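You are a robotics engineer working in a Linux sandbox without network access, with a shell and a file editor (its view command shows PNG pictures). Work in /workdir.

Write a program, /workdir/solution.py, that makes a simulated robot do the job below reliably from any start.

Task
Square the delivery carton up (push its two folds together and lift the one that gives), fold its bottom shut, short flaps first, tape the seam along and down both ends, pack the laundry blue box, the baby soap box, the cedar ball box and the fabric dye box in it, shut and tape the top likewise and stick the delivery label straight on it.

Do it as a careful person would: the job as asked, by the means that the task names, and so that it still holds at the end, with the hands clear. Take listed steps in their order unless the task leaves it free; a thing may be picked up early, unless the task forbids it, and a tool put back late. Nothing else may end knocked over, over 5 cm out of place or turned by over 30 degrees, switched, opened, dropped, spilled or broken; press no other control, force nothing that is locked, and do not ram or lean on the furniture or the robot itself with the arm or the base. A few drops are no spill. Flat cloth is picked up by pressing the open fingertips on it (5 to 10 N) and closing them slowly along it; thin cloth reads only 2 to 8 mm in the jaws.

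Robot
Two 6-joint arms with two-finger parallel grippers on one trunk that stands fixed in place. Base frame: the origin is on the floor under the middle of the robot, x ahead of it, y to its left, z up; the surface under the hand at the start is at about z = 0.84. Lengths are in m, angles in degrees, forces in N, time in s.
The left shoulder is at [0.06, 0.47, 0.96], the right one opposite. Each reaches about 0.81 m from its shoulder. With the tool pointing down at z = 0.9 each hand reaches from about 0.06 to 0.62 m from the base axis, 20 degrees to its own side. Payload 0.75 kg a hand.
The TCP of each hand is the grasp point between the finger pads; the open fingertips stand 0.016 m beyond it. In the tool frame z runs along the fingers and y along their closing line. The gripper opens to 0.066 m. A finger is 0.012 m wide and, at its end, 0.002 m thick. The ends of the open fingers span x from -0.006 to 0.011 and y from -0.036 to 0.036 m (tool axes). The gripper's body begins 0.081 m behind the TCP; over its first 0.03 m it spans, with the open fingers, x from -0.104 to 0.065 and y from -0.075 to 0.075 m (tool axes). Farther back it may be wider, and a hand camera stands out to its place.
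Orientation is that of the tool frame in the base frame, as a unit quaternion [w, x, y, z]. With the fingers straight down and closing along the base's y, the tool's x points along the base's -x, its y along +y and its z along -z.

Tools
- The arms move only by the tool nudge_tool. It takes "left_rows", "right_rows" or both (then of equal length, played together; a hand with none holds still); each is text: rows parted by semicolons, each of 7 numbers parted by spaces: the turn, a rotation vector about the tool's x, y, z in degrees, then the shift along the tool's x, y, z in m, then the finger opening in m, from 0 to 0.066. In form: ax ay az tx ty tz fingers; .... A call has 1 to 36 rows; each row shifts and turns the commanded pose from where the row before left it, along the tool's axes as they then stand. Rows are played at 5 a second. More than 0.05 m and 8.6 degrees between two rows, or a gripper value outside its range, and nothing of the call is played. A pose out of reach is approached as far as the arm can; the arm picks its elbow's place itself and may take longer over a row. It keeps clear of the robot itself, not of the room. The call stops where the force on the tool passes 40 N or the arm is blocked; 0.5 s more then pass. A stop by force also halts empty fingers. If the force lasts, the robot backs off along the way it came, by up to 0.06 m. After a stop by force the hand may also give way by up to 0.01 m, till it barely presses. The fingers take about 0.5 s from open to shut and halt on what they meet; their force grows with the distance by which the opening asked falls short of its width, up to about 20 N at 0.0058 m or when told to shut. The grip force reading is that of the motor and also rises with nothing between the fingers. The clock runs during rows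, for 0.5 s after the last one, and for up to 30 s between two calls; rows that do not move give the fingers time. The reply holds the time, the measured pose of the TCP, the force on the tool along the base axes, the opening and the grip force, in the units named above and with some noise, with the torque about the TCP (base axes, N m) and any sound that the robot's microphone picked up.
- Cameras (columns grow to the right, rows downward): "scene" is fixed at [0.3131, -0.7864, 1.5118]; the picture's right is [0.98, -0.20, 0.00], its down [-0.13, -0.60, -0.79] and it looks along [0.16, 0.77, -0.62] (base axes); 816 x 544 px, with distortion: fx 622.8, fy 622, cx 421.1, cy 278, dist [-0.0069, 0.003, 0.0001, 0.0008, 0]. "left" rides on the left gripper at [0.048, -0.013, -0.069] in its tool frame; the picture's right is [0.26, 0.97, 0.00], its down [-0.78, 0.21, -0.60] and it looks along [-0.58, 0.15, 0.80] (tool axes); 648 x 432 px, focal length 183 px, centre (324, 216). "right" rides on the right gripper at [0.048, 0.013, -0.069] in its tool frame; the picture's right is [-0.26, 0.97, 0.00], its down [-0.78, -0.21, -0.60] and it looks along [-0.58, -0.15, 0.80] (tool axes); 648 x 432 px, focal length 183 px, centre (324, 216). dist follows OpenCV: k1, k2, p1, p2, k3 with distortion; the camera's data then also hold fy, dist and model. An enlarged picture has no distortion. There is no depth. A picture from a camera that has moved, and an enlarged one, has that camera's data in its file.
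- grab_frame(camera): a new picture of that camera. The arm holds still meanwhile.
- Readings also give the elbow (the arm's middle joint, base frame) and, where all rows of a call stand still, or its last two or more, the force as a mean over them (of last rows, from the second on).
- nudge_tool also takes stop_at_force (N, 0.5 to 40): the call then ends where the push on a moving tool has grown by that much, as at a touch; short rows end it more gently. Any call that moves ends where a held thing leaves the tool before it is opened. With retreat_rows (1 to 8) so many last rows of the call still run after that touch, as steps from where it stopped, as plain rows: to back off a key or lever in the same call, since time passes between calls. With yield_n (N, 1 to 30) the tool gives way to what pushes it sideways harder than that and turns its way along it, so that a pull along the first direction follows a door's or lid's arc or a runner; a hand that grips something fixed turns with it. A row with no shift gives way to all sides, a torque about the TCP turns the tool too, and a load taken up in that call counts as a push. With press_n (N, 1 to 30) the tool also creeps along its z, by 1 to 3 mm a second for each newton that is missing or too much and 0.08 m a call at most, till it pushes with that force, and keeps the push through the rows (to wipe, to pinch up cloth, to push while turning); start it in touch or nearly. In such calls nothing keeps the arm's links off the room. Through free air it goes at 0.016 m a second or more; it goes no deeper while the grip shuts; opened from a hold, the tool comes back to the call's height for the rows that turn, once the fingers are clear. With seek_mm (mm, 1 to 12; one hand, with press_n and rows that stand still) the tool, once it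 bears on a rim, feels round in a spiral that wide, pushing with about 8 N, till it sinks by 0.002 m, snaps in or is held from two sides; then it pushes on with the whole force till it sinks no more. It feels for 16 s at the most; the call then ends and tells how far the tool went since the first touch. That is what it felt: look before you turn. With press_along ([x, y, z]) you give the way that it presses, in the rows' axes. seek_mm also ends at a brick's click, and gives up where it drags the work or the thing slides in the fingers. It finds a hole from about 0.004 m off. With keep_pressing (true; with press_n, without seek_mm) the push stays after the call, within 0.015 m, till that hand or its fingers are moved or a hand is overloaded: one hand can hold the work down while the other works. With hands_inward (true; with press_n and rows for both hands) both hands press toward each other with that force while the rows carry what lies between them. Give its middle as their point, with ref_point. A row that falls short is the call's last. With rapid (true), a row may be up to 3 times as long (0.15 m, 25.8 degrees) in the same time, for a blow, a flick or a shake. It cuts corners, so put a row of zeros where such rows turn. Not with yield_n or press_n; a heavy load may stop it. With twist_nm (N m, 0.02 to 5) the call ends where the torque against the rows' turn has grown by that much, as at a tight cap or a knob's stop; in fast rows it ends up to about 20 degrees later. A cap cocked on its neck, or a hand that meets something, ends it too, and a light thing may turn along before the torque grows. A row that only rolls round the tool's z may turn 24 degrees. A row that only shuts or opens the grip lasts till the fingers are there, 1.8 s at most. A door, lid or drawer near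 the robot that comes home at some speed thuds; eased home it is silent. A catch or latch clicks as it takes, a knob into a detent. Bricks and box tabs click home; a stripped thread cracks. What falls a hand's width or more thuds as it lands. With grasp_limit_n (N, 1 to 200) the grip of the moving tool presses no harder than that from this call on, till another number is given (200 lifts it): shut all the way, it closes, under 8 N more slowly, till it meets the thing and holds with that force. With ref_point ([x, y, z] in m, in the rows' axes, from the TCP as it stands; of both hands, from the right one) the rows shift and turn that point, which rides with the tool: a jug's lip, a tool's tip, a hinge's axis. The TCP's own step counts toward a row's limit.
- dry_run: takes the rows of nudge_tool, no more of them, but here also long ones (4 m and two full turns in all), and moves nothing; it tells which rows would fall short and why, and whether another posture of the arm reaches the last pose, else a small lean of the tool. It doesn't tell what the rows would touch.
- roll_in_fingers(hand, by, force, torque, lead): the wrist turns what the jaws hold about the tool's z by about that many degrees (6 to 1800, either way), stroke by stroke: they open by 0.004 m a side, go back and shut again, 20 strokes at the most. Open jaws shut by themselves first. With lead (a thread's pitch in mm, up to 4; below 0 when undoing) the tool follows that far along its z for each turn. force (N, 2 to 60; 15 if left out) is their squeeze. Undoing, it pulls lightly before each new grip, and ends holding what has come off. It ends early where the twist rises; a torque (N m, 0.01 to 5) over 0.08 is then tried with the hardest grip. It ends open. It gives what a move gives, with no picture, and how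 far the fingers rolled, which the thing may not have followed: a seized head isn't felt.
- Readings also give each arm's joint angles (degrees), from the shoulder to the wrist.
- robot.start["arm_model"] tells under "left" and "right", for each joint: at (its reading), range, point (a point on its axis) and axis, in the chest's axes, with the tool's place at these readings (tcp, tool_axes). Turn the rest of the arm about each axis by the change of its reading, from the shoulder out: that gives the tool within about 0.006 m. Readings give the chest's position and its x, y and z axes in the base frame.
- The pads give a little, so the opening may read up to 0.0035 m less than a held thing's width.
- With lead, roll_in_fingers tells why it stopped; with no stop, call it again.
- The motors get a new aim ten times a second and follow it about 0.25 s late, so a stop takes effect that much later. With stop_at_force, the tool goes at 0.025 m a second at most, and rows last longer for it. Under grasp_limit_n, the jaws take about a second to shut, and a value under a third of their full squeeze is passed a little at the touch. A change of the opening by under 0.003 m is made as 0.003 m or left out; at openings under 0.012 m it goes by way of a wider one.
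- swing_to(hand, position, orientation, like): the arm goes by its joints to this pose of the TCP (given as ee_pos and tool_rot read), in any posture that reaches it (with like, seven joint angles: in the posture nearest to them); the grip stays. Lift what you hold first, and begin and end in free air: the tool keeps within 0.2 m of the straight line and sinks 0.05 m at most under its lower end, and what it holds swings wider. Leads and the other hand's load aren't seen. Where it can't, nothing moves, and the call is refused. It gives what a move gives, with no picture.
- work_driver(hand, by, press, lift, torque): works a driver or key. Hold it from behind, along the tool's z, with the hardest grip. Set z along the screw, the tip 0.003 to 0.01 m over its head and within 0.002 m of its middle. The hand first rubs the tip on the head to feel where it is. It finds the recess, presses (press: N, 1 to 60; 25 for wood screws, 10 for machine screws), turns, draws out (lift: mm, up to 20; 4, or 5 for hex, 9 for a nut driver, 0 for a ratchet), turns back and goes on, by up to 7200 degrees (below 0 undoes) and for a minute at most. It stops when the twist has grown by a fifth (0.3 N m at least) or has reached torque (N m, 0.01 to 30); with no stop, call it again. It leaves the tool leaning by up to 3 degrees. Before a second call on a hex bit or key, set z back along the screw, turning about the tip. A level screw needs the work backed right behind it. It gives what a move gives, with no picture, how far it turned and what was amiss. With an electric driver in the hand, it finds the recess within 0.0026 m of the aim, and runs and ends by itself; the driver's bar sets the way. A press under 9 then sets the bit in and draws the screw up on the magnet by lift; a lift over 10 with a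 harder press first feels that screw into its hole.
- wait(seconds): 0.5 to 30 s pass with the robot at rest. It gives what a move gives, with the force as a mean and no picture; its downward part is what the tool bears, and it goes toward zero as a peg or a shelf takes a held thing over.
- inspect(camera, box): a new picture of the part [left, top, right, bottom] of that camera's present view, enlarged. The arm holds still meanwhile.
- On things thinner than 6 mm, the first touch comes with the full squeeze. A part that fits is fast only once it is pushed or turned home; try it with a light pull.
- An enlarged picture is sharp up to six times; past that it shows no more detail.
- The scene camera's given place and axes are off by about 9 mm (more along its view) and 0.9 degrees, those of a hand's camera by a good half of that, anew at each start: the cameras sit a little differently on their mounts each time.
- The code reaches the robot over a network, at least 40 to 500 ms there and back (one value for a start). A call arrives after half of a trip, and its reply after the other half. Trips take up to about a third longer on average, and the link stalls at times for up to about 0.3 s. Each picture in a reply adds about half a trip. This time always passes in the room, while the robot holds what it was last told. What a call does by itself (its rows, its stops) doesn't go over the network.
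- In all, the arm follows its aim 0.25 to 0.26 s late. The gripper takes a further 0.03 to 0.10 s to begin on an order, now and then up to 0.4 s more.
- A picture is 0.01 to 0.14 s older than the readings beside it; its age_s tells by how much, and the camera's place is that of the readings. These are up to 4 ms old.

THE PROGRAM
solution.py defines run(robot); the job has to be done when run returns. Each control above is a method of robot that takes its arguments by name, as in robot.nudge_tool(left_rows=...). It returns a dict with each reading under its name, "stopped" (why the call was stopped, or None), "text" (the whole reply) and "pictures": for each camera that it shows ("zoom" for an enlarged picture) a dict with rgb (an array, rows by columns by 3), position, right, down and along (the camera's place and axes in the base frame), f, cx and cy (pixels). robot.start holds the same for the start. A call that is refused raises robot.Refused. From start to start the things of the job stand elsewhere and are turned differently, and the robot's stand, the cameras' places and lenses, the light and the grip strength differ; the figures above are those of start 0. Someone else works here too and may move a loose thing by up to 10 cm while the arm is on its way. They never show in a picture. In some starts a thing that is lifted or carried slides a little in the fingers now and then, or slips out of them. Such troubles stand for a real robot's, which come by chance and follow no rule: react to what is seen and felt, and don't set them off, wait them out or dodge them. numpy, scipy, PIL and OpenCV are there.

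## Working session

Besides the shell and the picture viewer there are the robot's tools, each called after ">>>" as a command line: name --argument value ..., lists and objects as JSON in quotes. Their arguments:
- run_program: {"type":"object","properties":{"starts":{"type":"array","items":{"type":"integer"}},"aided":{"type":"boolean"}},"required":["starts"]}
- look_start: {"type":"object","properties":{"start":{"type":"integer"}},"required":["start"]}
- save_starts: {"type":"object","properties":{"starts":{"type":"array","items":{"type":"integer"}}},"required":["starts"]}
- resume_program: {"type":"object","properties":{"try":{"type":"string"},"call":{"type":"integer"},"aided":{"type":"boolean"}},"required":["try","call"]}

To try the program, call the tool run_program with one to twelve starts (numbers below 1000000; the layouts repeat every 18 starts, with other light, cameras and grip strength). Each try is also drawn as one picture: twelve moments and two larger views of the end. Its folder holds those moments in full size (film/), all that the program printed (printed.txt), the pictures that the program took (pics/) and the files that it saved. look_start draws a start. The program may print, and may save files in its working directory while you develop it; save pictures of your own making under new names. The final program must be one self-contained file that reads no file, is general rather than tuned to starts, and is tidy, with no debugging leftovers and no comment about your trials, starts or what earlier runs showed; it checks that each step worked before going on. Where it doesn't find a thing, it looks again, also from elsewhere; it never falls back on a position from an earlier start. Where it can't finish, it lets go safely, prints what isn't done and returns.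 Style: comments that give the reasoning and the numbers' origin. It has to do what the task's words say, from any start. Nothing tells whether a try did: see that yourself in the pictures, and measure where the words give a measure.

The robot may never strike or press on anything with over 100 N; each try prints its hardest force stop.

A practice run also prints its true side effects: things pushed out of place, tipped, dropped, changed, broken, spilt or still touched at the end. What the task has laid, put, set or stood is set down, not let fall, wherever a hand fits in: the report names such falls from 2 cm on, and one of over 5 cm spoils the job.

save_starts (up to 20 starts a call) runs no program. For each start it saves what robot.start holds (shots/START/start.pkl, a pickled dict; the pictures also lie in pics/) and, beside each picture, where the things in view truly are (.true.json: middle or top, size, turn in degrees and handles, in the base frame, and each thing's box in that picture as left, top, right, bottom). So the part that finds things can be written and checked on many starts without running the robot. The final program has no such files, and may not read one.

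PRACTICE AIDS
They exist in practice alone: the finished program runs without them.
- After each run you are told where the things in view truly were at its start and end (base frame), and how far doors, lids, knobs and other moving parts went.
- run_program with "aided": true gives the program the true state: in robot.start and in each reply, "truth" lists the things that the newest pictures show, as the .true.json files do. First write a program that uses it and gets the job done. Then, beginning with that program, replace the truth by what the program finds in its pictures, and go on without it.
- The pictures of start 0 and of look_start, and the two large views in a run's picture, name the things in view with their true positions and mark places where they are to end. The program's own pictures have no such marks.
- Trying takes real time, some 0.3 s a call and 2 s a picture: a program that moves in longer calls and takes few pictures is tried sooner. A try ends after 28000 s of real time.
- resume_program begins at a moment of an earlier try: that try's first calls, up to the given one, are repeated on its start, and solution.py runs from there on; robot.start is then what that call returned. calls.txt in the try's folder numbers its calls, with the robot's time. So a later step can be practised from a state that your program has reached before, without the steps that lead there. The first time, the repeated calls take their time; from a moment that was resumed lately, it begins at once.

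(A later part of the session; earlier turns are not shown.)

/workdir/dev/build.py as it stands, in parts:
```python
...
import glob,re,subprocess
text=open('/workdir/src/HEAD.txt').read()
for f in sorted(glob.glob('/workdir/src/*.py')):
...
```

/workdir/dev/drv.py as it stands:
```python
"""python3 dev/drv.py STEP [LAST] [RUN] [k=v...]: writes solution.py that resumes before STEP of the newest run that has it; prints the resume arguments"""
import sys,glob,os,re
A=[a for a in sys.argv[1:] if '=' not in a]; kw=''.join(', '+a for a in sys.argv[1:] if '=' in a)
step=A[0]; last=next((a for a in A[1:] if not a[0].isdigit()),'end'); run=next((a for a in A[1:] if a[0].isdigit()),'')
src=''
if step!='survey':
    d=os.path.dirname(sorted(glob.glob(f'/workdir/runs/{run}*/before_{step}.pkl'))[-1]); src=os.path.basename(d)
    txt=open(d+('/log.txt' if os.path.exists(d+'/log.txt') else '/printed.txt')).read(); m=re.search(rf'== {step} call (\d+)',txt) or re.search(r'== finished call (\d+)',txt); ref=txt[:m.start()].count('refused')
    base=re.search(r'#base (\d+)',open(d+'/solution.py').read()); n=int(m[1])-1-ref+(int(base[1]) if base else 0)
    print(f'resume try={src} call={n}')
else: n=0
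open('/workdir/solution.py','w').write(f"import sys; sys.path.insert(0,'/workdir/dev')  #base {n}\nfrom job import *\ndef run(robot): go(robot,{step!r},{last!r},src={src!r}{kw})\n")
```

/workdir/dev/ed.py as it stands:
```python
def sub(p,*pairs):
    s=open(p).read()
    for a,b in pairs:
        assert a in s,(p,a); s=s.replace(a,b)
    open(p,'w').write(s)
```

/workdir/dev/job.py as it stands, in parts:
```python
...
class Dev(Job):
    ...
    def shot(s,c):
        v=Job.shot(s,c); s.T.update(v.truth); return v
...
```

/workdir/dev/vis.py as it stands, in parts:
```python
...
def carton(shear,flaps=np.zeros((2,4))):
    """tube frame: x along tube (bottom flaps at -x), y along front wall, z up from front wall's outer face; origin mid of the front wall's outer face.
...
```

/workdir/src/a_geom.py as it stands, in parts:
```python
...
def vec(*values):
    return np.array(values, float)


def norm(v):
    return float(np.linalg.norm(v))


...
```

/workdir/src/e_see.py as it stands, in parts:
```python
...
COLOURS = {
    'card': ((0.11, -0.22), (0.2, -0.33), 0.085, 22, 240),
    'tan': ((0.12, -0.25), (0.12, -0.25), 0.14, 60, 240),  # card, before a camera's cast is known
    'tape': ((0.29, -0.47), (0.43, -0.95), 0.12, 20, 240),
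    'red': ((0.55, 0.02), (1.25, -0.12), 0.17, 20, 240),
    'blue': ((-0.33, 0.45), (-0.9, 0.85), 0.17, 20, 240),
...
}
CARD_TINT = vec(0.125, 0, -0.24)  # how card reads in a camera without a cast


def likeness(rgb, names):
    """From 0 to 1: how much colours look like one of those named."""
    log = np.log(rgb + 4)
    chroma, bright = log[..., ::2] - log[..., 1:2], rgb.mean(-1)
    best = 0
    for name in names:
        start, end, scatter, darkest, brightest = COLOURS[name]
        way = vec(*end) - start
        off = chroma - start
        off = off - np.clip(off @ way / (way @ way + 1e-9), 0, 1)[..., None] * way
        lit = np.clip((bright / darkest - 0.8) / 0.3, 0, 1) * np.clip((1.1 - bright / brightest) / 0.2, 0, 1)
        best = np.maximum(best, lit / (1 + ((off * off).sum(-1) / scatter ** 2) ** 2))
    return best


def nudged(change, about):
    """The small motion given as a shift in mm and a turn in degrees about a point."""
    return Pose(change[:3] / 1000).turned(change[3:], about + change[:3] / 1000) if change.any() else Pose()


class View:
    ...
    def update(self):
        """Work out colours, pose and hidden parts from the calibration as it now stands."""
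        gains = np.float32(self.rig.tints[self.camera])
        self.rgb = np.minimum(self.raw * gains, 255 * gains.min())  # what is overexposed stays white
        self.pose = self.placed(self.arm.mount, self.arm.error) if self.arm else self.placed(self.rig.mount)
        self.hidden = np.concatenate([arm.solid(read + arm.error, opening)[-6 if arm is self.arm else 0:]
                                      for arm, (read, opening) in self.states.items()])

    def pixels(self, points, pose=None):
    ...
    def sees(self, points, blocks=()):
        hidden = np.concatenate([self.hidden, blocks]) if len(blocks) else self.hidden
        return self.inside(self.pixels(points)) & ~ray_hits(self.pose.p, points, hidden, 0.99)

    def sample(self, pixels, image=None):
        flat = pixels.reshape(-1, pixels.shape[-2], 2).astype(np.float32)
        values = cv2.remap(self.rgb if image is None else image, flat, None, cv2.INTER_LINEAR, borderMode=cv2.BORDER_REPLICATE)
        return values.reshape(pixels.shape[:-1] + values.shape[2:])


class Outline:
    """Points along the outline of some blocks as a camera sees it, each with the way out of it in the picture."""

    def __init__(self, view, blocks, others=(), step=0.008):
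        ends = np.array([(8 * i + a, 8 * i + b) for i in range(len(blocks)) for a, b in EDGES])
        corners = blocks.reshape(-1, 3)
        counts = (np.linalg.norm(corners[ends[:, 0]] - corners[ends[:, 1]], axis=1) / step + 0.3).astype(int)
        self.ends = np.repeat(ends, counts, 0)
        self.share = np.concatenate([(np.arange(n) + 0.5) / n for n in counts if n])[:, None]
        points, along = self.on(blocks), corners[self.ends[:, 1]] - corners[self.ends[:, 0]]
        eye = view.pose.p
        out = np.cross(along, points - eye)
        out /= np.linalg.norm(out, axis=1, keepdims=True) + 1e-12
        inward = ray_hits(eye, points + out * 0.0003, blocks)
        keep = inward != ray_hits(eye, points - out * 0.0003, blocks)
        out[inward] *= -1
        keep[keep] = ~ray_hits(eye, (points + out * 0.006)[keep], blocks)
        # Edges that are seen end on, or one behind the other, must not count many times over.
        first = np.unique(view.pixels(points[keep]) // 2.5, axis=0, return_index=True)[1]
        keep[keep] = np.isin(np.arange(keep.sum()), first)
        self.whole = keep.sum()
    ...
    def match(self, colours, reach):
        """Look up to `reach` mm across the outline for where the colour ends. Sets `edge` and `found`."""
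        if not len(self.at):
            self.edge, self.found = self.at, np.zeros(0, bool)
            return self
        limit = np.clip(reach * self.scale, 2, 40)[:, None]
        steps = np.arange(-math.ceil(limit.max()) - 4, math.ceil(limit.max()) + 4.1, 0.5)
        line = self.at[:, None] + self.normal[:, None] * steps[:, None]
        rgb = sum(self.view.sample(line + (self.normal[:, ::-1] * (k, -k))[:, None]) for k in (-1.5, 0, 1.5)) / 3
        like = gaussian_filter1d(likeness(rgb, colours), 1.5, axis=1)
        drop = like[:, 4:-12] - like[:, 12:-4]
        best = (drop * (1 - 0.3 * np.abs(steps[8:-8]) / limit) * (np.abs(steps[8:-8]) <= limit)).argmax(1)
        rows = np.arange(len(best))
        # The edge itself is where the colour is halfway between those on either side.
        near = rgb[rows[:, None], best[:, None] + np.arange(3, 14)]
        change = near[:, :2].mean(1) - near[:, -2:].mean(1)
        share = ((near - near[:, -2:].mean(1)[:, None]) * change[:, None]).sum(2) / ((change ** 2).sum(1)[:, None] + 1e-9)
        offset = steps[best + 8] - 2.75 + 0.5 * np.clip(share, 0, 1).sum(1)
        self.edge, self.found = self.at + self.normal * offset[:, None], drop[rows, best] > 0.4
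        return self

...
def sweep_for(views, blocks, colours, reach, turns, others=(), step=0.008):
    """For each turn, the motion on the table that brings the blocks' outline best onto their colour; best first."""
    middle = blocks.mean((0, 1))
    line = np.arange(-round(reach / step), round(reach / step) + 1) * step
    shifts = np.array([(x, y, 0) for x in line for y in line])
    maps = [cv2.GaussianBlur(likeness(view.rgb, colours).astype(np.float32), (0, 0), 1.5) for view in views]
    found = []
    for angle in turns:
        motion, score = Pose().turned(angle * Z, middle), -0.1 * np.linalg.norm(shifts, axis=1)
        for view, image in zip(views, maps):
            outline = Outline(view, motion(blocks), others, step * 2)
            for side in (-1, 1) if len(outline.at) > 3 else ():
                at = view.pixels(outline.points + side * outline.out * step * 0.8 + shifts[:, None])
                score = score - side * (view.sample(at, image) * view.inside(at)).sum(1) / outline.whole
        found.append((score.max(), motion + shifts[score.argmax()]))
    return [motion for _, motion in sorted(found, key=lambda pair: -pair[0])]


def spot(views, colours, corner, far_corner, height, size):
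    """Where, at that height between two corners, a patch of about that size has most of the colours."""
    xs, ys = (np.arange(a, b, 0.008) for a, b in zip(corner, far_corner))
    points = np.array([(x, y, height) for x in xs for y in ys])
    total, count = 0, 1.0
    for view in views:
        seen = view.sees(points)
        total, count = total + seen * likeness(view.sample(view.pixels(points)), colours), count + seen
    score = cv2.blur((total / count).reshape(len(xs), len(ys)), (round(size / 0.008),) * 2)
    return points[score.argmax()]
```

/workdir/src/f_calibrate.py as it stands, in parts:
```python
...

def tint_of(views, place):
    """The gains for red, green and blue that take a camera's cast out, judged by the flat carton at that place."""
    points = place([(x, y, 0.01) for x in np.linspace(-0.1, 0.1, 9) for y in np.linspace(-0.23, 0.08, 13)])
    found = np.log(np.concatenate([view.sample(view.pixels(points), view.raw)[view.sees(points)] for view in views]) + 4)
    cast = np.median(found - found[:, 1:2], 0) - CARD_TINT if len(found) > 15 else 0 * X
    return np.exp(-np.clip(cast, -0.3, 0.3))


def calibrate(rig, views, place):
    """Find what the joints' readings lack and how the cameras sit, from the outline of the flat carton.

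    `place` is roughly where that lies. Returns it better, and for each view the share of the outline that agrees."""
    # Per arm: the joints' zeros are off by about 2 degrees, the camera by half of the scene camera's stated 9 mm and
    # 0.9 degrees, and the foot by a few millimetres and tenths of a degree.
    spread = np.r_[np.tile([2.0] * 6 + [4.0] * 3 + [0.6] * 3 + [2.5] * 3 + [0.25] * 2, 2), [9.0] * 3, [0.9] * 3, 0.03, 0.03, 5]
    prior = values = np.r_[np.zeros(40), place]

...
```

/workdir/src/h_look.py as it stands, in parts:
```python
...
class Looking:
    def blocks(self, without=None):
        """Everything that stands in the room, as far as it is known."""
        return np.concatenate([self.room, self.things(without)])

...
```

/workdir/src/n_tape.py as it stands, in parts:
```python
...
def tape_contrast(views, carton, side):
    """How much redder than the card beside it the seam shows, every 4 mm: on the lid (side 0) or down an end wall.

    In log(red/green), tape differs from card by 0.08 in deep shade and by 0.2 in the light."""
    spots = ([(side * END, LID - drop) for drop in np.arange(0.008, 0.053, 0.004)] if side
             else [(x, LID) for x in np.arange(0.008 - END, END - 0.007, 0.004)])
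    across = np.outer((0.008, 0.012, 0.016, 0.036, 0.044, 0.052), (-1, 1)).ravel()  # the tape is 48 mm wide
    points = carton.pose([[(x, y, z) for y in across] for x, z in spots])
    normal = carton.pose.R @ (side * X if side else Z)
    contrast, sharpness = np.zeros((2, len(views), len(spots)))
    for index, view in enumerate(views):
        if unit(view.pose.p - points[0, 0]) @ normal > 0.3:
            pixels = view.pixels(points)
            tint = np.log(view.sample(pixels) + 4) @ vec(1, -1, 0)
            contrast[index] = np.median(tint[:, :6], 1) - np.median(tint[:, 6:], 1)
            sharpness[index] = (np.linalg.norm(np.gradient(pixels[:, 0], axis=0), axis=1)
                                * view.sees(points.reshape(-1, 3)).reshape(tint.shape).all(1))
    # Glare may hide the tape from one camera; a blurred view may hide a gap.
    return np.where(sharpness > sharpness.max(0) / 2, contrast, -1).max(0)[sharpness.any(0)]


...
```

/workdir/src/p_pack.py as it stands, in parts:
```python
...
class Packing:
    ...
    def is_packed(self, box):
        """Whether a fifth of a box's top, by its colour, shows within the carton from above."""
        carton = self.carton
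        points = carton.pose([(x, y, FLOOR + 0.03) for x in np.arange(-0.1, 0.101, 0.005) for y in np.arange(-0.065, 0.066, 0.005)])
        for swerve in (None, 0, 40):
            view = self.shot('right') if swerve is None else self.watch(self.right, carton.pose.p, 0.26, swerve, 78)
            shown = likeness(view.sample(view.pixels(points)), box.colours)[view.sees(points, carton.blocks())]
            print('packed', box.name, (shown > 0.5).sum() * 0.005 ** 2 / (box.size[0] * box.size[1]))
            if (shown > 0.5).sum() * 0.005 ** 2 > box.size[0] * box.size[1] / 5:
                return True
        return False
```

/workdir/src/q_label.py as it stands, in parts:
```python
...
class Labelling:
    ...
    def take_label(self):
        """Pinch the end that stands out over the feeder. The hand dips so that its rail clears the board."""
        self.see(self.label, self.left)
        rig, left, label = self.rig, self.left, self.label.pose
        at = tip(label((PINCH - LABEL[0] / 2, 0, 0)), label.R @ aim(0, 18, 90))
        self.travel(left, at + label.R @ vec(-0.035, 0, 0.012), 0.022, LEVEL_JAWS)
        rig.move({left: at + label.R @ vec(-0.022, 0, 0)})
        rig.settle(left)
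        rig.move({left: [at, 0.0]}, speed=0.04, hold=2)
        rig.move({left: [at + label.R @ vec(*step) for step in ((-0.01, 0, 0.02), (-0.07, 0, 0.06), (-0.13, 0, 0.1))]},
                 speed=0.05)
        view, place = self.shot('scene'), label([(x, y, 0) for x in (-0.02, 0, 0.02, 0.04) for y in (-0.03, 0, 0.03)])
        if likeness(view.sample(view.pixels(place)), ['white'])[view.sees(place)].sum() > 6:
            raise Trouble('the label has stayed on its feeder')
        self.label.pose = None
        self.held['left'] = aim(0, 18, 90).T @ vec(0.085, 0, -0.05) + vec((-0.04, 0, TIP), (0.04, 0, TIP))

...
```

```bash
cd /workdir/dev && cp -r ../src /tmp/src_before_expo && python3 - <<'E'
from ed import sub
S='/workdir/src/'
old=open(S+'e_see.py').read()
a=old.index('def likeness(rgb, names):'); b=old.index('def nudged(')
sub(S+'e_see.py',(old[a:b],''),
("""    'tan': ((0.12, -0.25), (0.12, -0.25), 0.14, 60, 240),  # card, before a camera's cast is known""",
 """    'tan': ((0.12, -0.25), (0.12, -0.25), 0.14, 60, 270),  # card, before a camera's cast and exposure are known"""),
("""        self.rgb = np.minimum(self.raw * gains, 255 * gains.min())  # what is overexposed stays white
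""","""        self.ceiling = 255 * gains.min()
        self.rgb = np.minimum(self.raw * gains, self.ceiling)  # what is overexposed stays white
"""),
("""        return values.reshape(pixels.shape[:-1] + values.shape[2:])
""","""        return values.reshape(pixels.shape[:-1] + values.shape[2:])

    def likeness(self, rgb, names):
        \"\"\"From 0 to 1: how much colours of this picture look like one of those named.\"\"\"
        log = np.log(rgb + 4)
        chroma, bright = log[..., ::2] - log[..., 1:2], rgb.mean(-1)
        # Red or blue that is overexposed is truly stronger than it reads; the less so the nearer the colour is to white.
        leeway = (rgb[..., ::2] > 0.96 * self.ceiling) * 0.6 * np.ptp(log, axis=-1, keepdims=True)
        best = 0
        for name in names:
            start, end, scatter, darkest, brightest = COLOURS[name]
            way = vec(*end) - start
            off = chroma - start
            off = off - np.clip(off @ way / (way @ way + 1e-9), 0, 1)[..., None] * way
            off = off + np.clip(-off, 0, leeway)
            lit = np.clip((bright / darkest - 0.8) / 0.3, 0, 1) * np.clip((1.1 - bright / brightest) / 0.2, 0, 1)
            best = np.maximum(best, lit / (1 + ((off * off).sum(-1) / scatter ** 2) ** 2))
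        return best

    def shows(self, points, names, blocks=()):
        \"\"\"The likeness at some points in the room; 0 where they are hidden.\"\"\"
        return self.likeness(self.sample(self.pixels(points)), names) * self.sees(points, blocks)
"""),
("gaussian_filter1d(likeness(rgb, colours), 1.5","gaussian_filter1d(self.view.likeness(rgb, colours), 1.5"),
("cv2.GaussianBlur(likeness(view.rgb, colours)","cv2.GaussianBlur(view.likeness(view.rgb, colours)"),
("""    total, count = 0, 1.0
    for view in views:
        seen = view.sees(points)
        total, count = total + seen * likeness(view.sample(view.pixels(points)), colours), count + seen
""","""    total, count = sum(view.shows(points, colours) for view in views), 1.0 + sum(view.sees(points) for view in views)
"""),
("CARD_TINT = vec(0.125, 0, -0.24)  # how card reads in a camera without a cast\n",
 "CARD_TINT = vec(0.125, 0, -0.24)  # how card reads in a camera without a cast\nCARD_BLUE = 90, 130  # its blue in a camera that is well exposed: the one colour of it that never saturates\n"))
old=open(S+'f_calibrate.py').read()
a=old.index('def tint_of('); b=old.index('def calibrate(')
sub(S+'f_calibrate.py',(old[a:b],'''def tint_of(views, place):
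    """The gains for red, green and blue that set a camera's cast and exposure right, judged by the flat carton."""
    points = place([(x, y, 0.01) for x in np.linspace(-0.1, 0.1, 9) for y in np.linspace(-0.23, 0.08, 13)])
    rgb = np.concatenate([view.sample(view.pixels(points), view.raw)[view.sees(points)] for view in views])
    rgb = rgb[rgb[:, 0] > 1.1 * rgb[:, 2]]  # while the camera is still off, some points fall beside the card
    if len(rgb) < 15:
        return np.ones(3)
    log = np.log(rgb[rgb[:, 0] < 245] + 4)
    cast = np.median(log - log[:, 1:2], 0) - CARD_TINT if len(log) > 15 else 0 * X
    gains = np.exp(-np.clip(cast, -0.3, 0.3))
    blue = np.median(rgb[:, 2]) * gains[2]
    return gains * np.clip(blue, *CARD_BLUE) / blue


'''))
sub(S+'p_pack.py',("likeness(view.sample(view.pixels(points)), box.colours)[view.sees(points, carton.blocks())]","view.shows(points, box.colours, carton.blocks())"))
sub(S+'q_label.py',("""        view, place = self.shot('scene'), label([(x, y, 0) for x in (-0.02, 0, 0.02, 0.04) for y in (-0.03, 0, 0.03)])
        if likeness(view.sample(view.pixels(place)), ['white'])[view.sees(place)].sum() > 6:""",
"""        place = label([(x, y, 0) for x in (-0.02, 0, 0.02, 0.04) for y in (-0.03, 0, 0.03)])
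        if self.shot('scene').shows(place, ['white']).sum() > 6:"""))
sub(S+'n_tape.py',("""            tint = np.log(view.sample(pixels) + 4) @ vec(1, -1, 0)
""","""            rgb = view.sample(pixels)
            tint = np.log(rgb + 4) @ vec(1, -1, 0)
            usable = view.sees(points.reshape(-1, 3)).reshape(tint.shape).all(1) & (rgb[:, 0, 1] < 0.96 * view.ceiling)
"""),("""            sharpness[index] = (np.linalg.norm(np.gradient(pixels[:, 0], axis=0), axis=1)
                                * view.sees(points.reshape(-1, 3)).reshape(tint.shape).all(1))
""","""            sharpness[index] = np.linalg.norm(np.gradient(pixels[:, 0], axis=0), axis=1) * usable
"""))
E
grep -n "likeness\|tints" /workdir/src/*.py /workdir/dev/{rec,job,show,h,aid}.py; cat rec.py; cat show.py; cd /workdir && python3 dev/drv.py survey survey
```

```text
/workdir/src/b_arm.py:203:        self.tints = dict.fromkeys(('scene', 'left', 'right'), (1, 1, 1))
/workdir/src/e_see.py:50:        gains = np.float32(self.rig.tints[self.camera])
/workdir/src/e_see.py:78:    def likeness(self, rgb, names):
/workdir/src/e_see.py:96:        """The likeness at some points in the room; 0 where they are hidden."""
/workdir/src/e_see.py:97:        return self.likeness(self.sample(self.pixels(points)), names) * self.sees(points, blocks)
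/workdir/src/e_see.py:143:        like = gaussian_filter1d(self.view.likeness(rgb, colours), 1.5, axis=1)
/workdir/src/e_see.py:198:    maps = [cv2.GaussianBlur(view.likeness(view.rgb, colours).astype(np.float32), (0, 0), 1.5) for view in views]
/workdir/src/f_calibrate.py:46:        for camera in rig.tints:
/workdir/src/f_calibrate.py:47:            rig.tints[camera] = tint_of([view for view in views if view.camera == camera], on_table(values[40:]))
/workdir/dev/rec.py:8:    d=dict(vars(s)); d['gain']=np.float32(s.rig.tints[s.camera]); del d['raw'],d['rgb']; return d
"""dev: keeps the raw pictures with the views so that they can be pickled small"""
from h import *
import e_see,io
_init=View.__init__
def _i(s,picture,rig,camera): _init(s,picture,rig,camera); s.png=cv2.imencode('.png',picture['rgb'])[1]; s.truth=dict(truth(rig)); s.camera=camera
View.__init__=_i
def _get(s):
    d=dict(vars(s)); d['gain']=np.float32(s.rig.tints[s.camera]); del d['raw'],d['rgb']; return d
def _set(s,d):
    vars(s).update(d); s.raw=cv2.GaussianBlur(cv2.imdecode(s.png,1).astype(np.float32),(0,0),.7); s.rgb=(s.raw*(s.gain if s.gain.max()>.1 else 1)).astype(np.float32)
View.__getstate__=_get; View.__setstate__=_set
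def dump(obj,path,rig):
    r=rig.reply; rig.reply={'truth':r.get('truth')}; _P(open(path,'wb')).dump(obj); rig.reply=r
def undump(path,robot=None): return type('U',(pickle.Unpickler,),{'persistent_load':lambda s,k:robot})(open(path,'rb')).load()
import h; _P=h._P
_take=Rig.take
def _t(s,reply):
    if reply.get('text') and hasattr(s.robot,'_n'):
        x=reply['text']; open('texts.txt','a').write(f'#{s.robot._n} '+' | '.join(l for l in x.split('\n') if not re.match(r'(left|right)_(tool_rot|torque|elbow|grip)|chest',l))[:1500]+'\n')
    return _take(s,reply)
Rig.take=_t
_take2=Rig.take
def _t2(s,reply):
    r=_take2(s,reply)
    if reply.get('text') and hasattr(s.robot,'_n'):
        j=getattr(s,'job',None); c=j and j.carton
        row=dict(n=s.robot._n,t=reply.get('t'),truth=truth(s),heard=heard(s),stop=reply.get('stopped'),arms=[(a.pose.p,a.pose.R,a.goal and a.goal.p,a.goal and a.goal.R,a.opening,a.force,a.q) for a in s.arms],
                 carton=c and (c.pose.p,c.pose.R,c.shear,c.flaps.copy()),gun=j and j.gun.holder and (j.gun.in_hand.p,j.gun.in_hand.R))
        pickle.dump(row,open('trace.pkl','ab'))
    return r
Rig.take=_t2
"""python3 show.py [-t] file-glob... : overlays of logged looks (-t: at the true pose)"""
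from job import *
def overlay(path,true=False,w=400):
    j,V,thing,pose,P=undump(path)[:5]; pose=P if true and P else pose
    B=pose.blocks() if isinstance(pose,Carton) else pose(thing.shape); thing=next((t for t in (j.carton,j.gun,j.label,j.feeder,*j.boards,*j.boxes) if t.name==thing.name))
    return [(draw(v,[Outline(v,B,j.things(thing,True),.005).match(thing.colours,4)],crop=B,scale=w),os.path.basename(path)[:14]+' '+v.camera) for v in V]
if __name__=='__main__':
    A=[a for a in sys.argv[1:] if a[0]!='-']; o=[x for a in A for f in sorted(glob.glob('/workdir/runs/'+a+'*')) for x in overlay(f,'-t' in sys.argv)]
    sheet([i for i,_ in o],4,400,tags=[t for _,t in o])
```

```bash
cd /workdir/dev && python3 - <<'E'
from ed import sub
sub('/workdir/dev/rec.py',("s.rgb=(s.raw*(s.gain if s.gain.max()>.1 else 1)).astype(np.float32)","g=s.gain if s.gain.max()>.1 else np.ones(3,np.float32); s.ceiling=255*g.min(); s.rgb=np.minimum(s.raw*g,s.ceiling).astype(np.float32)"))
E
cat sum.py; cat ../solution.py
```

```text
"""python3 dev/sum.py RUN...: the odd lines of the logs"""
import sys,glob,re
import numpy as np
for a in sys.argv[1:]:
  for d in sorted(glob.glob(f'/workdir/runs/{a}*')):
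    L=open(d+'/log.txt').read().split('\n'); step=''; o=[]; steps=[]
    for l in L:
        if l.startswith('=='): step=l.split()[1]; steps.append(step); continue
        nums=lambda s:[abs(float(x)) for x in re.findall(r'-?\d+\.?\d*',s)]
        if 'carton up: not yet' in l and L.count(l)==1: continue
        odd=l.startswith('TROUBLE') or l.startswith('!') or l.startswith(' at call') or l.startswith('label skew')
        if ' see ' in l:
            ag=float(re.search(r' (\d\.\d\d)',l)[1]); m=re.search(r'err \[(.*?)\]',l)
            odd=ag<(.3 if 'gun held' in l or 'feeder' in l else .5) or m and max(nums(m[1]))>(9 if 'gun' in l else 12 if 'board' in l or 'feeder' in l else 3.5)
            if 'carton' in l and m: odd=odd or max(nums(l[m.end():])[:2])>2.5 or max(nums(l[m.end():])[2:])>(20 if step in ('tape','tape2','turn','home','label') else 7)
        if odd: o.append(f'  {step}: {l[:140]}')
    print(d.split('/')[-1],'->',steps[-1]); print('\n'.join(o))
import sys; sys.path.insert(0,'/workdir/dev')  #base 0
from job import *
def run(robot): go(robot,'survey','survey',src='')
```

>>> run_program --starts '[1002,158,142,131]' --aided true

```text
start 1002: the program ran to its end; ended at 71 s after 56 calls; force stops 0; side effects: none; picture: runs/123_start1002/film.png
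truly, at the start (base frame, m): laundry blue box middle [0.435, 0.2, 0.869], turned -90.0 degrees; delivery carton inside top [0.4, -0.115, 0.918], turned -90.0 degrees; baby soap box middle [0.435, 0.09, 0.868], turned -90.0 degrees; cedar ball box middle [0.35, 0.2, 0.87], turned -90.0 degrees; fabric dye box middle [0.35, 0.09, 0.867], turned -90.0 degrees; delivery label middle [0.56, 0.145, 0.926], turned -90.0 degrees; delivery carton left bottom flap middle [0.36, -0.08, 0.848], turned to 0.0 degrees (shut 90.0, open 0.0); delivery carton front bottom flap middle [0.356, -0.115, 0.842], turned to 0.0 degrees (shut 90.0, open 0.0); delivery carton back bottom flap middle [0.356, -0.265, 0.851], turned to 0.0 degrees (shut 90.0, open 0.0); delivery carton left wall middle [0.445, -0.08, 0.848], turned to 2.0 degrees (shut 90.0, open 0.0); delivery carton right bottom flap middle [0.36, -0.3, 0.844], turned to -0.0 degrees (shut 90.0, open 0.0); delivery carton back wall middle [0.445, -0.265, 0.851], turned to 178.0 degrees (shut 90.0, open 0.0); delivery carton right wall middle [0.445, -0.3, 0.844], turned to 2.0 degrees (shut 90.0, open 0.0); delivery carton left top flap middle [0.53, -0.08, 0.848], turned to 0.0 degrees (shut 90.0, open 0.0); delivery carton front top flap middle [0.534, -0.115, 0.842], turned to 0.0 degrees (shut 90.0, open 0.0); delivery carton back top flap middle [0.534, -0.265, 0.851], turned to 0.0 degrees (shut 90.0, open 0.0)
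truly, at the end (base frame, m): delivery carton middle [0.445, -0.115, 0.842], turned -90.0 degrees; laundry blue box middle [0.435, 0.2, 0.869], turned -90.0 degrees; delivery carton inside top [0.4, -0.115, 0.918], turned -90.0 degrees; baby soap box middle [0.435, 0.09, 0.868], turned -90.0 degrees; cedar ball box middle [0.35, 0.2, 0.87], turned -90.0 degrees; fabric dye box middle [0.35, 0.09, 0.867], turned -90.0 degrees; delivery label middle [0.56, 0.145, 0.926], turned -90.0 degrees; goods board middle [0.48, 0.145, 0.845], turned -90.0 degrees; red tape gun middle [0.468, -0.477, 0.88], turned -4.0 degrees; tape gun board middle [0.468, -0.479, 0.845], turned -94.0 degrees; label feeder middle [0.586, 0.145, 0.888], turned -90.0 degrees; delivery carton left bottom flap middle [0.36, -0.08, 0.848], turned to 0.0 degrees (shut 90.0, open 0.0); delivery carton left wall middle [0.445, -0.08, 0.848], turned to 2.0 degrees (shut 90.0, open 0.0); delivery carton right wall middle [0.445, -0.3, 0.844], turned to 2.0 degrees (shut 90.0, open 0.0); delivery carton left top flap middle [0.53, -0.08, 0.848], turned to 0.0 degrees (shut 90.0, open 0.0); delivery carton front bottom flap middle [0.356, -0.115, 0.842], turned to 0.0 degrees (shut 90.0, open 0.0)
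truly, parts that move: delivery carton left bottom flap turns from 90 (shut) to 0 (open) degrees: 0 at the start, 0 to 0 on the way, 0 at the end; delivery carton front bottom flap turns from 90 (shut) to 0 (open) degrees: 0 at the start, 0 to 0 on the way, 0 at the end; delivery carton back bottom flap turns from 90 (shut) to 0 (open) degrees: 0 at the start, 0 to 0 on the way, 0 at the end; delivery carton left wall turns from 90 (shut) to 0 (open) degrees: 2 at the start, 2 to 2 on the way, 2 at the end; delivery carton right bottom flap turns from 90 (shut) to 0 (open) degrees: -0 at the start, -0 to -0 on the way, -0 at the end; delivery carton back wall turns from 90 (shut) to 0 (open) degrees: 178 at the start, 178 to 178 on the way, 178 at the end; delivery carton right wall turns from 90 (shut) to 0 (open) degrees: 2 at the start, 2 to 2 on the way, 2 at the end; delivery carton left top flap turns from 90 (shut) to 0 (open) degrees: 0 at the start, 0 to 0 on the way, 0 at the end

start 158: the program ran to its end; ended at 70 s after 54 calls; force stops 0; side effects: none; picture: runs/123_start158/film.png
truly, at the start (base frame, m): delivery carton middle [0.495, -0.165, 0.842], turned -90.0 degrees; laundry blue box middle [0.485, 0.143, 0.869], turned -91.0 degrees; delivery carton inside top [0.45, -0.165, 0.918], turned -90.0 degrees; baby soap box middle [0.483, 0.033, 0.868], turned -91.0 degrees; cedar ball box middle [0.4, 0.145, 0.87], turned -91.0 degrees; fabric dye box middle [0.398, 0.035, 0.867], turned -91.0 degrees; delivery label middle [0.609, 0.086, 0.926], turned -91.0 degrees; delivery carton left bottom flap middle [0.41, -0.13, 0.848], turned to 0.0 degrees (shut 90.0, open 0.0); delivery carton front bottom flap middle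 [0.406, -0.165, 0.842], turned to 0.0 degrees (shut 90.0, open 0.0); delivery carton back bottom flap middle [0.406, -0.315, 0.851], turned to 0.0 degrees (shut 90.0, open 0.0); delivery carton left wall middle [0.495, -0.13, 0.848], turned to 2.0 degrees (shut 90.0, open 0.0); delivery carton back wall middle [0.495, -0.315, 0.851], turned to 178.0 degrees (shut 90.0, open 0.0); delivery carton left top flap middle [0.58, -0.13, 0.848], turned to 0.0 degrees (shut 90.0, open 0.0); delivery carton front top flap middle [0.584, -0.165, 0.842], turned to 0.0 degrees (shut 90.0, open 0.0); delivery carton back top flap middle [0.584, -0.315, 0.851], turned to 0.0 degrees (shut 90.0, open 0.0); goods board middle [0.529, 0.088, 0.845], turned -91.0 degrees
truly, at the end (base frame, m): delivery carton middle [0.495, -0.165, 0.842], turned -90.0 degrees; laundry blue box middle [0.485, 0.143, 0.869], turned -91.0 degrees; delivery carton inside top [0.45, -0.165, 0.918], turned -90.0 degrees; baby soap box middle [0.483, 0.033, 0.868], turned -91.0 degrees; cedar ball box middle [0.4, 0.145, 0.87], turned -91.0 degrees; fabric dye box middle [0.398, 0.035, 0.867], turned -91.0 degrees; delivery label middle [0.609, 0.086, 0.926], turned -91.0 degrees; goods board middle [0.529, 0.088, 0.845], turned -91.0 degrees; red tape gun middle [0.519, -0.516, 0.88], turned 0.0 degrees; label feeder middle [0.635, 0.086, 0.888], turned -91.0 degrees; tape gun board middle [0.52, -0.519, 0.845], turned -90.0 degrees; delivery carton right bottom flap middle [0.41, -0.35, 0.844], turned to -0.0 degrees (shut 90.0, open 0.0); delivery carton back bottom flap middle [0.406, -0.315, 0.851], turned to 0.0 degrees (shut 90.0, open 0.0); delivery carton right wall middle [0.495, -0.35, 0.844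], turned to 2.0 degrees (shut 90.0, open 0.0); delivery carton left bottom flap middle [0.41, -0.13, 0.848], turned to 0.0 degrees (shut 90.0, open 0.0); delivery carton left wall middle [0.495, -0.13, 0.848], turned to 2.0 degrees (shut 90.0, open 0.0)
truly, parts that move: delivery carton left bottom flap turns from 90 (shut) to 0 (open) degrees: 0 at the start, 0 to 0 on the way, 0 at the end; delivery carton front bottom flap turns from 90 (shut) to 0 (open) degrees: 0 at the start, 0 to 0 on the way, 0 at the end; delivery carton back bottom flap turns from 90 (shut) to 0 (open) degrees: 0 at the start, 0 to 0 on the way, 0 at the end; delivery carton left wall turns from 90 (shut) to 0 (open) degrees: 2 at the start, 2 to 2 on the way, 2 at the end; delivery carton back wall turns from 90 (shut) to 0 (open) degrees: 178 at the start, 178 to 178 on the way, 178 at the end; delivery carton left top flap turns from 90 (shut) to 0 (open) degrees: 0 at the start, 0 to 0 on the way, 0 at the end; delivery carton front top flap turns from 90 (shut) to 0 (open) degrees: 0 at the start, 0 to 0 on the way, 0 at the end; delivery carton back top flap turns from 90 (shut) to 0 (open) degrees: 0 at the start, 0 to 0 on the way, 0 at the end

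start 142: the program ran to its end; ended at 77 s after 56 calls; force stops 0; side effects: none; picture: runs/123_start142/film.png
truly, at the start (base frame, m): laundry blue box middle [0.432, 0.196, 0.869], turned -92.0 degrees; delivery carton inside top [0.4, -0.115, 0.918], turned -90.0 degrees; baby soap box middle [0.427, 0.086, 0.868], turned -92.0 degrees; cedar ball box middle [0.347, 0.199, 0.87], turned -92.0 degrees; fabric dye box middle [0.342, 0.089, 0.867], turned -92.0 degrees; delivery label middle [0.554, 0.136, 0.926], turned -92.0 degrees; delivery carton front bottom flap middle [0.356, -0.115, 0.842], turned to 0.0 degrees (shut 90.0, open 0.0); delivery carton back bottom flap middle [0.356, -0.265, 0.851], turned to 0.0 degrees (shut 90.0, open 0.0); delivery carton left bottom flap middle [0.36, -0.08, 0.848], turned to 0.0 degrees (shut 90.0, open 0.0); delivery carton right bottom flap middle [0.36, -0.3, 0.844], turned to -0.0 degrees (shut 90.0, open 0.0); delivery carton back wall middle [0.445, -0.265, 0.851], turned to 178.0 degrees (shut 90.0, open 0.0); delivery carton left wall middle [0.445, -0.08, 0.848], turned to 2.0 degrees (shut 90.0, open 0.0); delivery carton right wall middle [0.445, -0.3, 0.844], turned to 2.0 degrees (shut 90.0, open 0.0); delivery carton front top flap middle [0.534, -0.115, 0.842], turned to 0.0 degrees (shut 90.0, open 0.0); delivery carton left top flap middle [0.53, -0.08, 0.848], turned to 0.0 degrees (shut 90.0, open 0.0); delivery carton back top flap middle [0.534, -0.265, 0.851], turned to 0.0 degrees (shut 90.0, open 0.0)
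truly, at the end (base frame, m): delivery carton middle [0.445, -0.115, 0.842], turned -90.0 degrees; laundry blue box middle [0.432, 0.196, 0.869], turned -92.0 degrees; baby soap box middle [0.427, 0.086, 0.868], turned -92.0 degrees; cedar ball box middle [0.347, 0.199, 0.87], turned -92.0 degrees; fabric dye box middle [0.342, 0.089, 0.867], turned -92.0 degrees; delivery label middle [0.554, 0.136, 0.926], turned -92.0 degrees; red tape gun middle [0.462, -0.469, 0.88], turned 0.0 degrees; goods board middle [0.474, 0.139, 0.845], turned -92.0 degrees; tape gun board middle [0.463, -0.471, 0.845], turned -90.0 degrees; label feeder middle [0.58, 0.135, 0.888], turned -92.0 degrees; delivery carton left bottom flap middle [0.36, -0.08, 0.848], turned to 0.0 degrees (shut 90.0, open 0.0); delivery carton left wall middle [0.445, -0.08, 0.848], turned to 2.0 degrees (shut 90.0, open 0.0); delivery carton right bottom flap middle [0.36, -0.3, 0.844], turned to -0.0 degrees (shut 90.0, open 0.0); delivery carton right wall middle [0.445, -0.3, 0.844], turned to 2.0 degrees (shut 90.0, open 0.0); delivery carton left top flap middle [0.53, -0.08, 0.848], turned to 0.0 degrees (shut 90.0, open 0.0); delivery carton front bottom flap middle [0.356, -0.115, 0.842], turned to 0.0 degrees (shut 90.0, open 0.0)
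truly, parts that move: delivery carton front bottom flap turns from 90 (shut) to 0 (open) degrees: 0 at the start, 0 to 0 on the way, 0 at the end; delivery carton back bottom flap turns from 90 (shut) to 0 (open) degrees: 0 at the start, 0 to 0 on the way, 0 at the end; delivery carton left bottom flap turns from 90 (shut) to 0 (open) degrees: 0 at the start, 0 to 0 on the way, 0 at the end; delivery carton right bottom flap turns from 90 (shut) to 0 (open) degrees: -0 at the start, -0 to -0 on the way, -0 at the end; delivery carton back wall turns from 90 (shut) to 0 (open) degrees: 178 at the start, 178 to 178 on the way, 178 at the end; delivery carton left wall turns from 90 (shut) to 0 (open) degrees: 2 at the start, 2 to 2 on the way, 2 at the end; delivery carton right wall turns from 90 (shut) to 0 (open) degrees: 2 at the start, 2 to 2 on the way, 2 at the end; delivery carton front top flap turns from 90 (shut) to 0 (open) degrees: 0 at the start, 0 to 0 on the way, 0 at the end

start 131: the program ran to its end; ended at 81 s after 65 calls; force stops 0; side effects: none; picture: runs/123_start131/film.png
truly, at the start (base frame, m): delivery carton middle [0.445, -0.065, 0.842], turned -90.0 degrees; laundry blue box middle [0.435, 0.25, 0.869], turned -90.0 degrees; delivery carton inside top [0.4, -0.065, 0.918], turned -90.0 degrees; baby soap box middle [0.435, 0.14, 0.868], turned -90.0 degrees; cedar ball box middle [0.35, 0.25, 0.87], turned -90.0 degrees; fabric dye box middle [0.35, 0.14, 0.867], turned -90.0 degrees; delivery label middle [0.56, 0.195, 0.926], turned -90.0 degrees; delivery carton front bottom flap middle [0.356, -0.065, 0.842], turned to 0.0 degrees (shut 90.0, open 0.0); delivery carton left bottom flap middle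 [0.36, -0.03, 0.848], turned to 0.0 degrees (shut 90.0, open 0.0); goods board middle [0.48, 0.195, 0.845], turned -90.0 degrees; delivery carton back bottom flap middle [0.356, -0.215, 0.851], turned to 0.0 degrees (shut 90.0, open 0.0); label feeder middle [0.586, 0.195, 0.888], turned -90.0 degrees; delivery carton left wall middle [0.445, -0.03, 0.848], turned to 2.0 degrees (shut 90.0, open 0.0); delivery carton back wall middle [0.445, -0.215, 0.851], turned to 178.0 degrees (shut 90.0, open 0.0); delivery carton left top flap middle [0.53, -0.03, 0.848], turned to 0.0 degrees (shut 90.0, open 0.0); delivery carton front top flap middle [0.534, -0.065, 0.842], turned to 0.0 degrees (shut 90.0, open 0.0)
truly, at the end (base frame, m): delivery carton middle [0.445, -0.065, 0.842], turned -90.0 degrees; laundry blue box middle [0.435, 0.25, 0.869], turned -90.0 degrees; delivery carton inside top [0.4, -0.065, 0.918], turned -90.0 degrees; baby soap box middle [0.435, 0.14, 0.868], turned -90.0 degrees; cedar ball box middle [0.35, 0.25, 0.87], turned -90.0 degrees; fabric dye box middle [0.35, 0.14, 0.867], turned -90.0 degrees; delivery label middle [0.56, 0.195, 0.926], turned -90.0 degrees; goods board middle [0.48, 0.195, 0.845], turned -90.0 degrees; label feeder middle [0.586, 0.195, 0.888], turned -90.0 degrees; red tape gun middle [0.477, -0.43, 0.88], turned -3.0 degrees; tape gun board middle [0.477, -0.432, 0.845], turned -93.0 degrees; delivery carton left bottom flap middle [0.36, -0.03, 0.848], turned to 0.0 degrees (shut 90.0, open 0.0); delivery carton left wall middle [0.445, -0.03, 0.848], turned to 2.0 degrees (shut 90.0, open 0.0); delivery carton left top flap middle [0.53, -0.03, 0.848], turned to 0.0 degrees (shut 90.0, open 0.0); delivery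 carton front bottom flap middle [0.356, -0.065, 0.842], turned to 0.0 degrees (shut 90.0, open 0.0); delivery carton front top flap middle [0.534, -0.065, 0.842], turned to 0.0 degrees (shut 90.0, open 0.0)
truly, parts that move: delivery carton front bottom flap turns from 90 (shut) to 0 (open) degrees: 0 at the start, 0 to 0 on the way, 0 at the end; delivery carton left bottom flap turns from 90 (shut) to 0 (open) degrees: 0 at the start, 0 to 0 on the way, 0 at the end; delivery carton back bottom flap turns from 90 (shut) to 0 (open) degrees: 0 at the start, 0 to 0 on the way, 0 at the end; delivery carton left wall turns from 90 (shut) to 0 (open) degrees: 2 at the start, 2 to 2 on the way, 2 at the end; delivery carton back wall turns from 90 (shut) to 0 (open) degrees: 178 at the start, 178 to 178 on the way, 178 at the end; delivery carton left top flap turns from 90 (shut) to 0 (open) degrees: 0 at the start, 0 to 0 on the way, 0 at the end; delivery carton front top flap turns from 90 (shut) to 0 (open) degrees: 0 at the start, 0 to 0 on the way, 0 at the end; delivery carton back top flap turns from 90 (shut) to 0 (open) degrees: 0 at the start, 0 to 0 on the way, 0 at the end
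```

```bash
cd /workdir && for d in runs/123*; do echo $d; cut -c1-170 $d/log.txt; done
```

```text
runs/123_start1002
== survey call 1 t=0 made 0
calibrated [0.448 -0.114 -0.173] [1. 0.94 0.64 0.99 0.92 0.88 0.93 0.95 0.92 0.97 0.89 1. 0.89 1. 0.99 1. 1. 0.95 1. ]
gauge [3 1 0] -0.2 [[-0.7, -0.2, -0.1, 2.9, 0.8, 0.2], [-1.0, -0.7, 0.0, 2.9, -0.6, -1.5]]
[57] see gun 0.82 err [3.8 1.9 -0. ] yaw 0.4
[57] see laundry 0.70 err [-2. 1.4 -0. ] yaw 0.1
[57] see baby 0.83 err [-1.7 0.2 -0. ] yaw -0.2
[57] see cedar 0.76 err [-3. 1.2 -0. ] yaw 0.1
[57] see fabric 0.76 err [-2.7 -0.1 -0.1] yaw 0.1
[57] see feeder 0.56 err [0.1 0.8 0.5] yaw 0.3
[57] see label 0.75 err [-3.6 -1.7 0. ] yaw 0.1
[57] see board 0.82 err [2.8 1.5 -0.1] yaw -0.5
[57] see board 0.84 err [-0.7 0.7 0.1] yaw 0.1
== finished call 57 made 56
runs/123_start131
== survey call 1 t=0 made 0
refused right [87. -9. 125. -67. 76. -80.] [-41. -69. 134. 73. 91. 89.] it found no way there; nothing moved
refused right [10. -45. 131. 17. 85. 22.] [-41. -69. 134. 73. 91. 89.] it found no way there; nothing moved
refused right [-41. -69. 134. 73. 91. 89.] [-41. -78. 155. 73. 87. 78.] it found no way there; nothing moved
refused right [-33. -76. 151. 71. 80. 82.] [-41. -78. 155. 73. 87. 78.] it found no way there; nothing moved
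calibrated [0.445 -0.063 0.209] [0.94 1. 0.96 0.99 0.98 1. 1. 0.99 0.87 0.97 1. 0.86 0.87 0.99 0.99 1. 1. 0.97 0.98]
gauge [0 2 0] 0.2 [[-0.6, 0.2, -0.2, 2.6, 1.4, -0.5], [0.0, -0.4, 0.0, 0.5, -0.3, 0.7]]
[66] see gun 0.79 err [3.1 1.7 -0.1] yaw 1.0
[66] see laundry 0.88 err [-0.5 -0.4 0.1] yaw 0.3
[66] see baby 0.99 err [0.6 -1.4 -0.2] yaw -0.0
[66] see cedar 0.97 err [-0.3 -0.4 -0.1] yaw -0.1
[66] see fabric 0.88 err [-0. -1.6 -0.2] yaw -0.1
[66] see feeder 0.58 err [-4.1 0.9 0.5] yaw -3.4
[66] see label 0.99 err [-1.8 -1.1 0.2] yaw -0.3
[66] see board 0.85 err [1.7 1.3 -0.1] yaw 0.1
[66] see board 0.64 err [1.5 -3.5 0.3] yaw 0.2
== finished call 66 made 61
runs/123_start142
== survey call 1 t=0 made 0
calibrated [0.439 -0.12 -0.526] [0.88 1. 1. 0.88 0.92 0.91 1. 1. 1. 1. 0.94 0.94 0.97 1. 0.9 0.96 0.9 1. 0.99]
gauge [-6 -4 0] -0.5 [[0.6, 0.6, -0.3, -3.2, 0.8, 5.9], [-0.8, -0.1, 0.3, 0.7, 2.1, -2.0]]
[57] see gun 0.79 err [3. 2. -0.] yaw 1.2
[57] see laundry 0.75 err [-1. 0.1 0. ] yaw -0.9
[57] see baby 0.96 err [0.1 -1.4 -0.1] yaw -0.2
[57] see cedar 0.87 err [-1.2 0.4 0.1] yaw -0.4
[57] see fabric 0.80 err [-0.7 -1. 0. ] yaw -0.5
[57] see feeder 0.52 err [0.6 -0.6 0.4] yaw -0.4
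[57] see label 0.88 err [-1.2 -1.3 -0. ] yaw -0.6
[57] see board 0.89 err [2. 1.8 -0.2] yaw 0.7
[57] see board 0.88 err [1.2 -0.7 -0.2] yaw -0.1
== finished call 57 made 56
runs/123_start158
== survey call 1 t=0 made 0
calibrated [0.49 -0.166 -0.314] [0.71 0.99 1. 0.99 0.87 0.95 1. 0.89 0.99 0.97 0.99 0.98 1. 0.96 0.87 1. 1. 0.88 0.82]
gauge [-5 -1 0] -0.3 [[-0.8, 0.5, -0.4, 1.5, 0.8, -0.8], [-0.2, 0.3, 0.1, 0.2, 1.8, -2.1]]
[55] see gun 0.84 err [3.2 0.6 -0. ] yaw 1.2
[55] see laundry 0.84 err [0.2 -1.5 0.1] yaw -0.0
[55] see baby 0.86 err [0.6 -1.7 -0.1] yaw 0.5
[55] see cedar 0.95 err [0.1 -1.7 -0.2] yaw 0.3
[55] see fabric 0.84 err [0.3 -2.4 -0.1] yaw 0.1
[55] see feeder 0.48 err [7.3 -1.9 0.4] yaw 0.3
[55] see label 0.97 err [-0.4 -1.7 -0. ] yaw -0.0
[55] see board 0.82 err [2. 1.8 -0.2] yaw 0.5
[55] see board 0.85 err [2.1 -2.9 -0. ] yaw 0.2
== finished call 55 made 54
```

```bash
cd /workdir && python3 dev/drv.py survey verbose=True && cat solution.py
```

```text
import sys; sys.path.insert(0,'/workdir/dev')  #base 0
from job import *
def run(robot): go(robot,'survey','end',src='', verbose=True)
```

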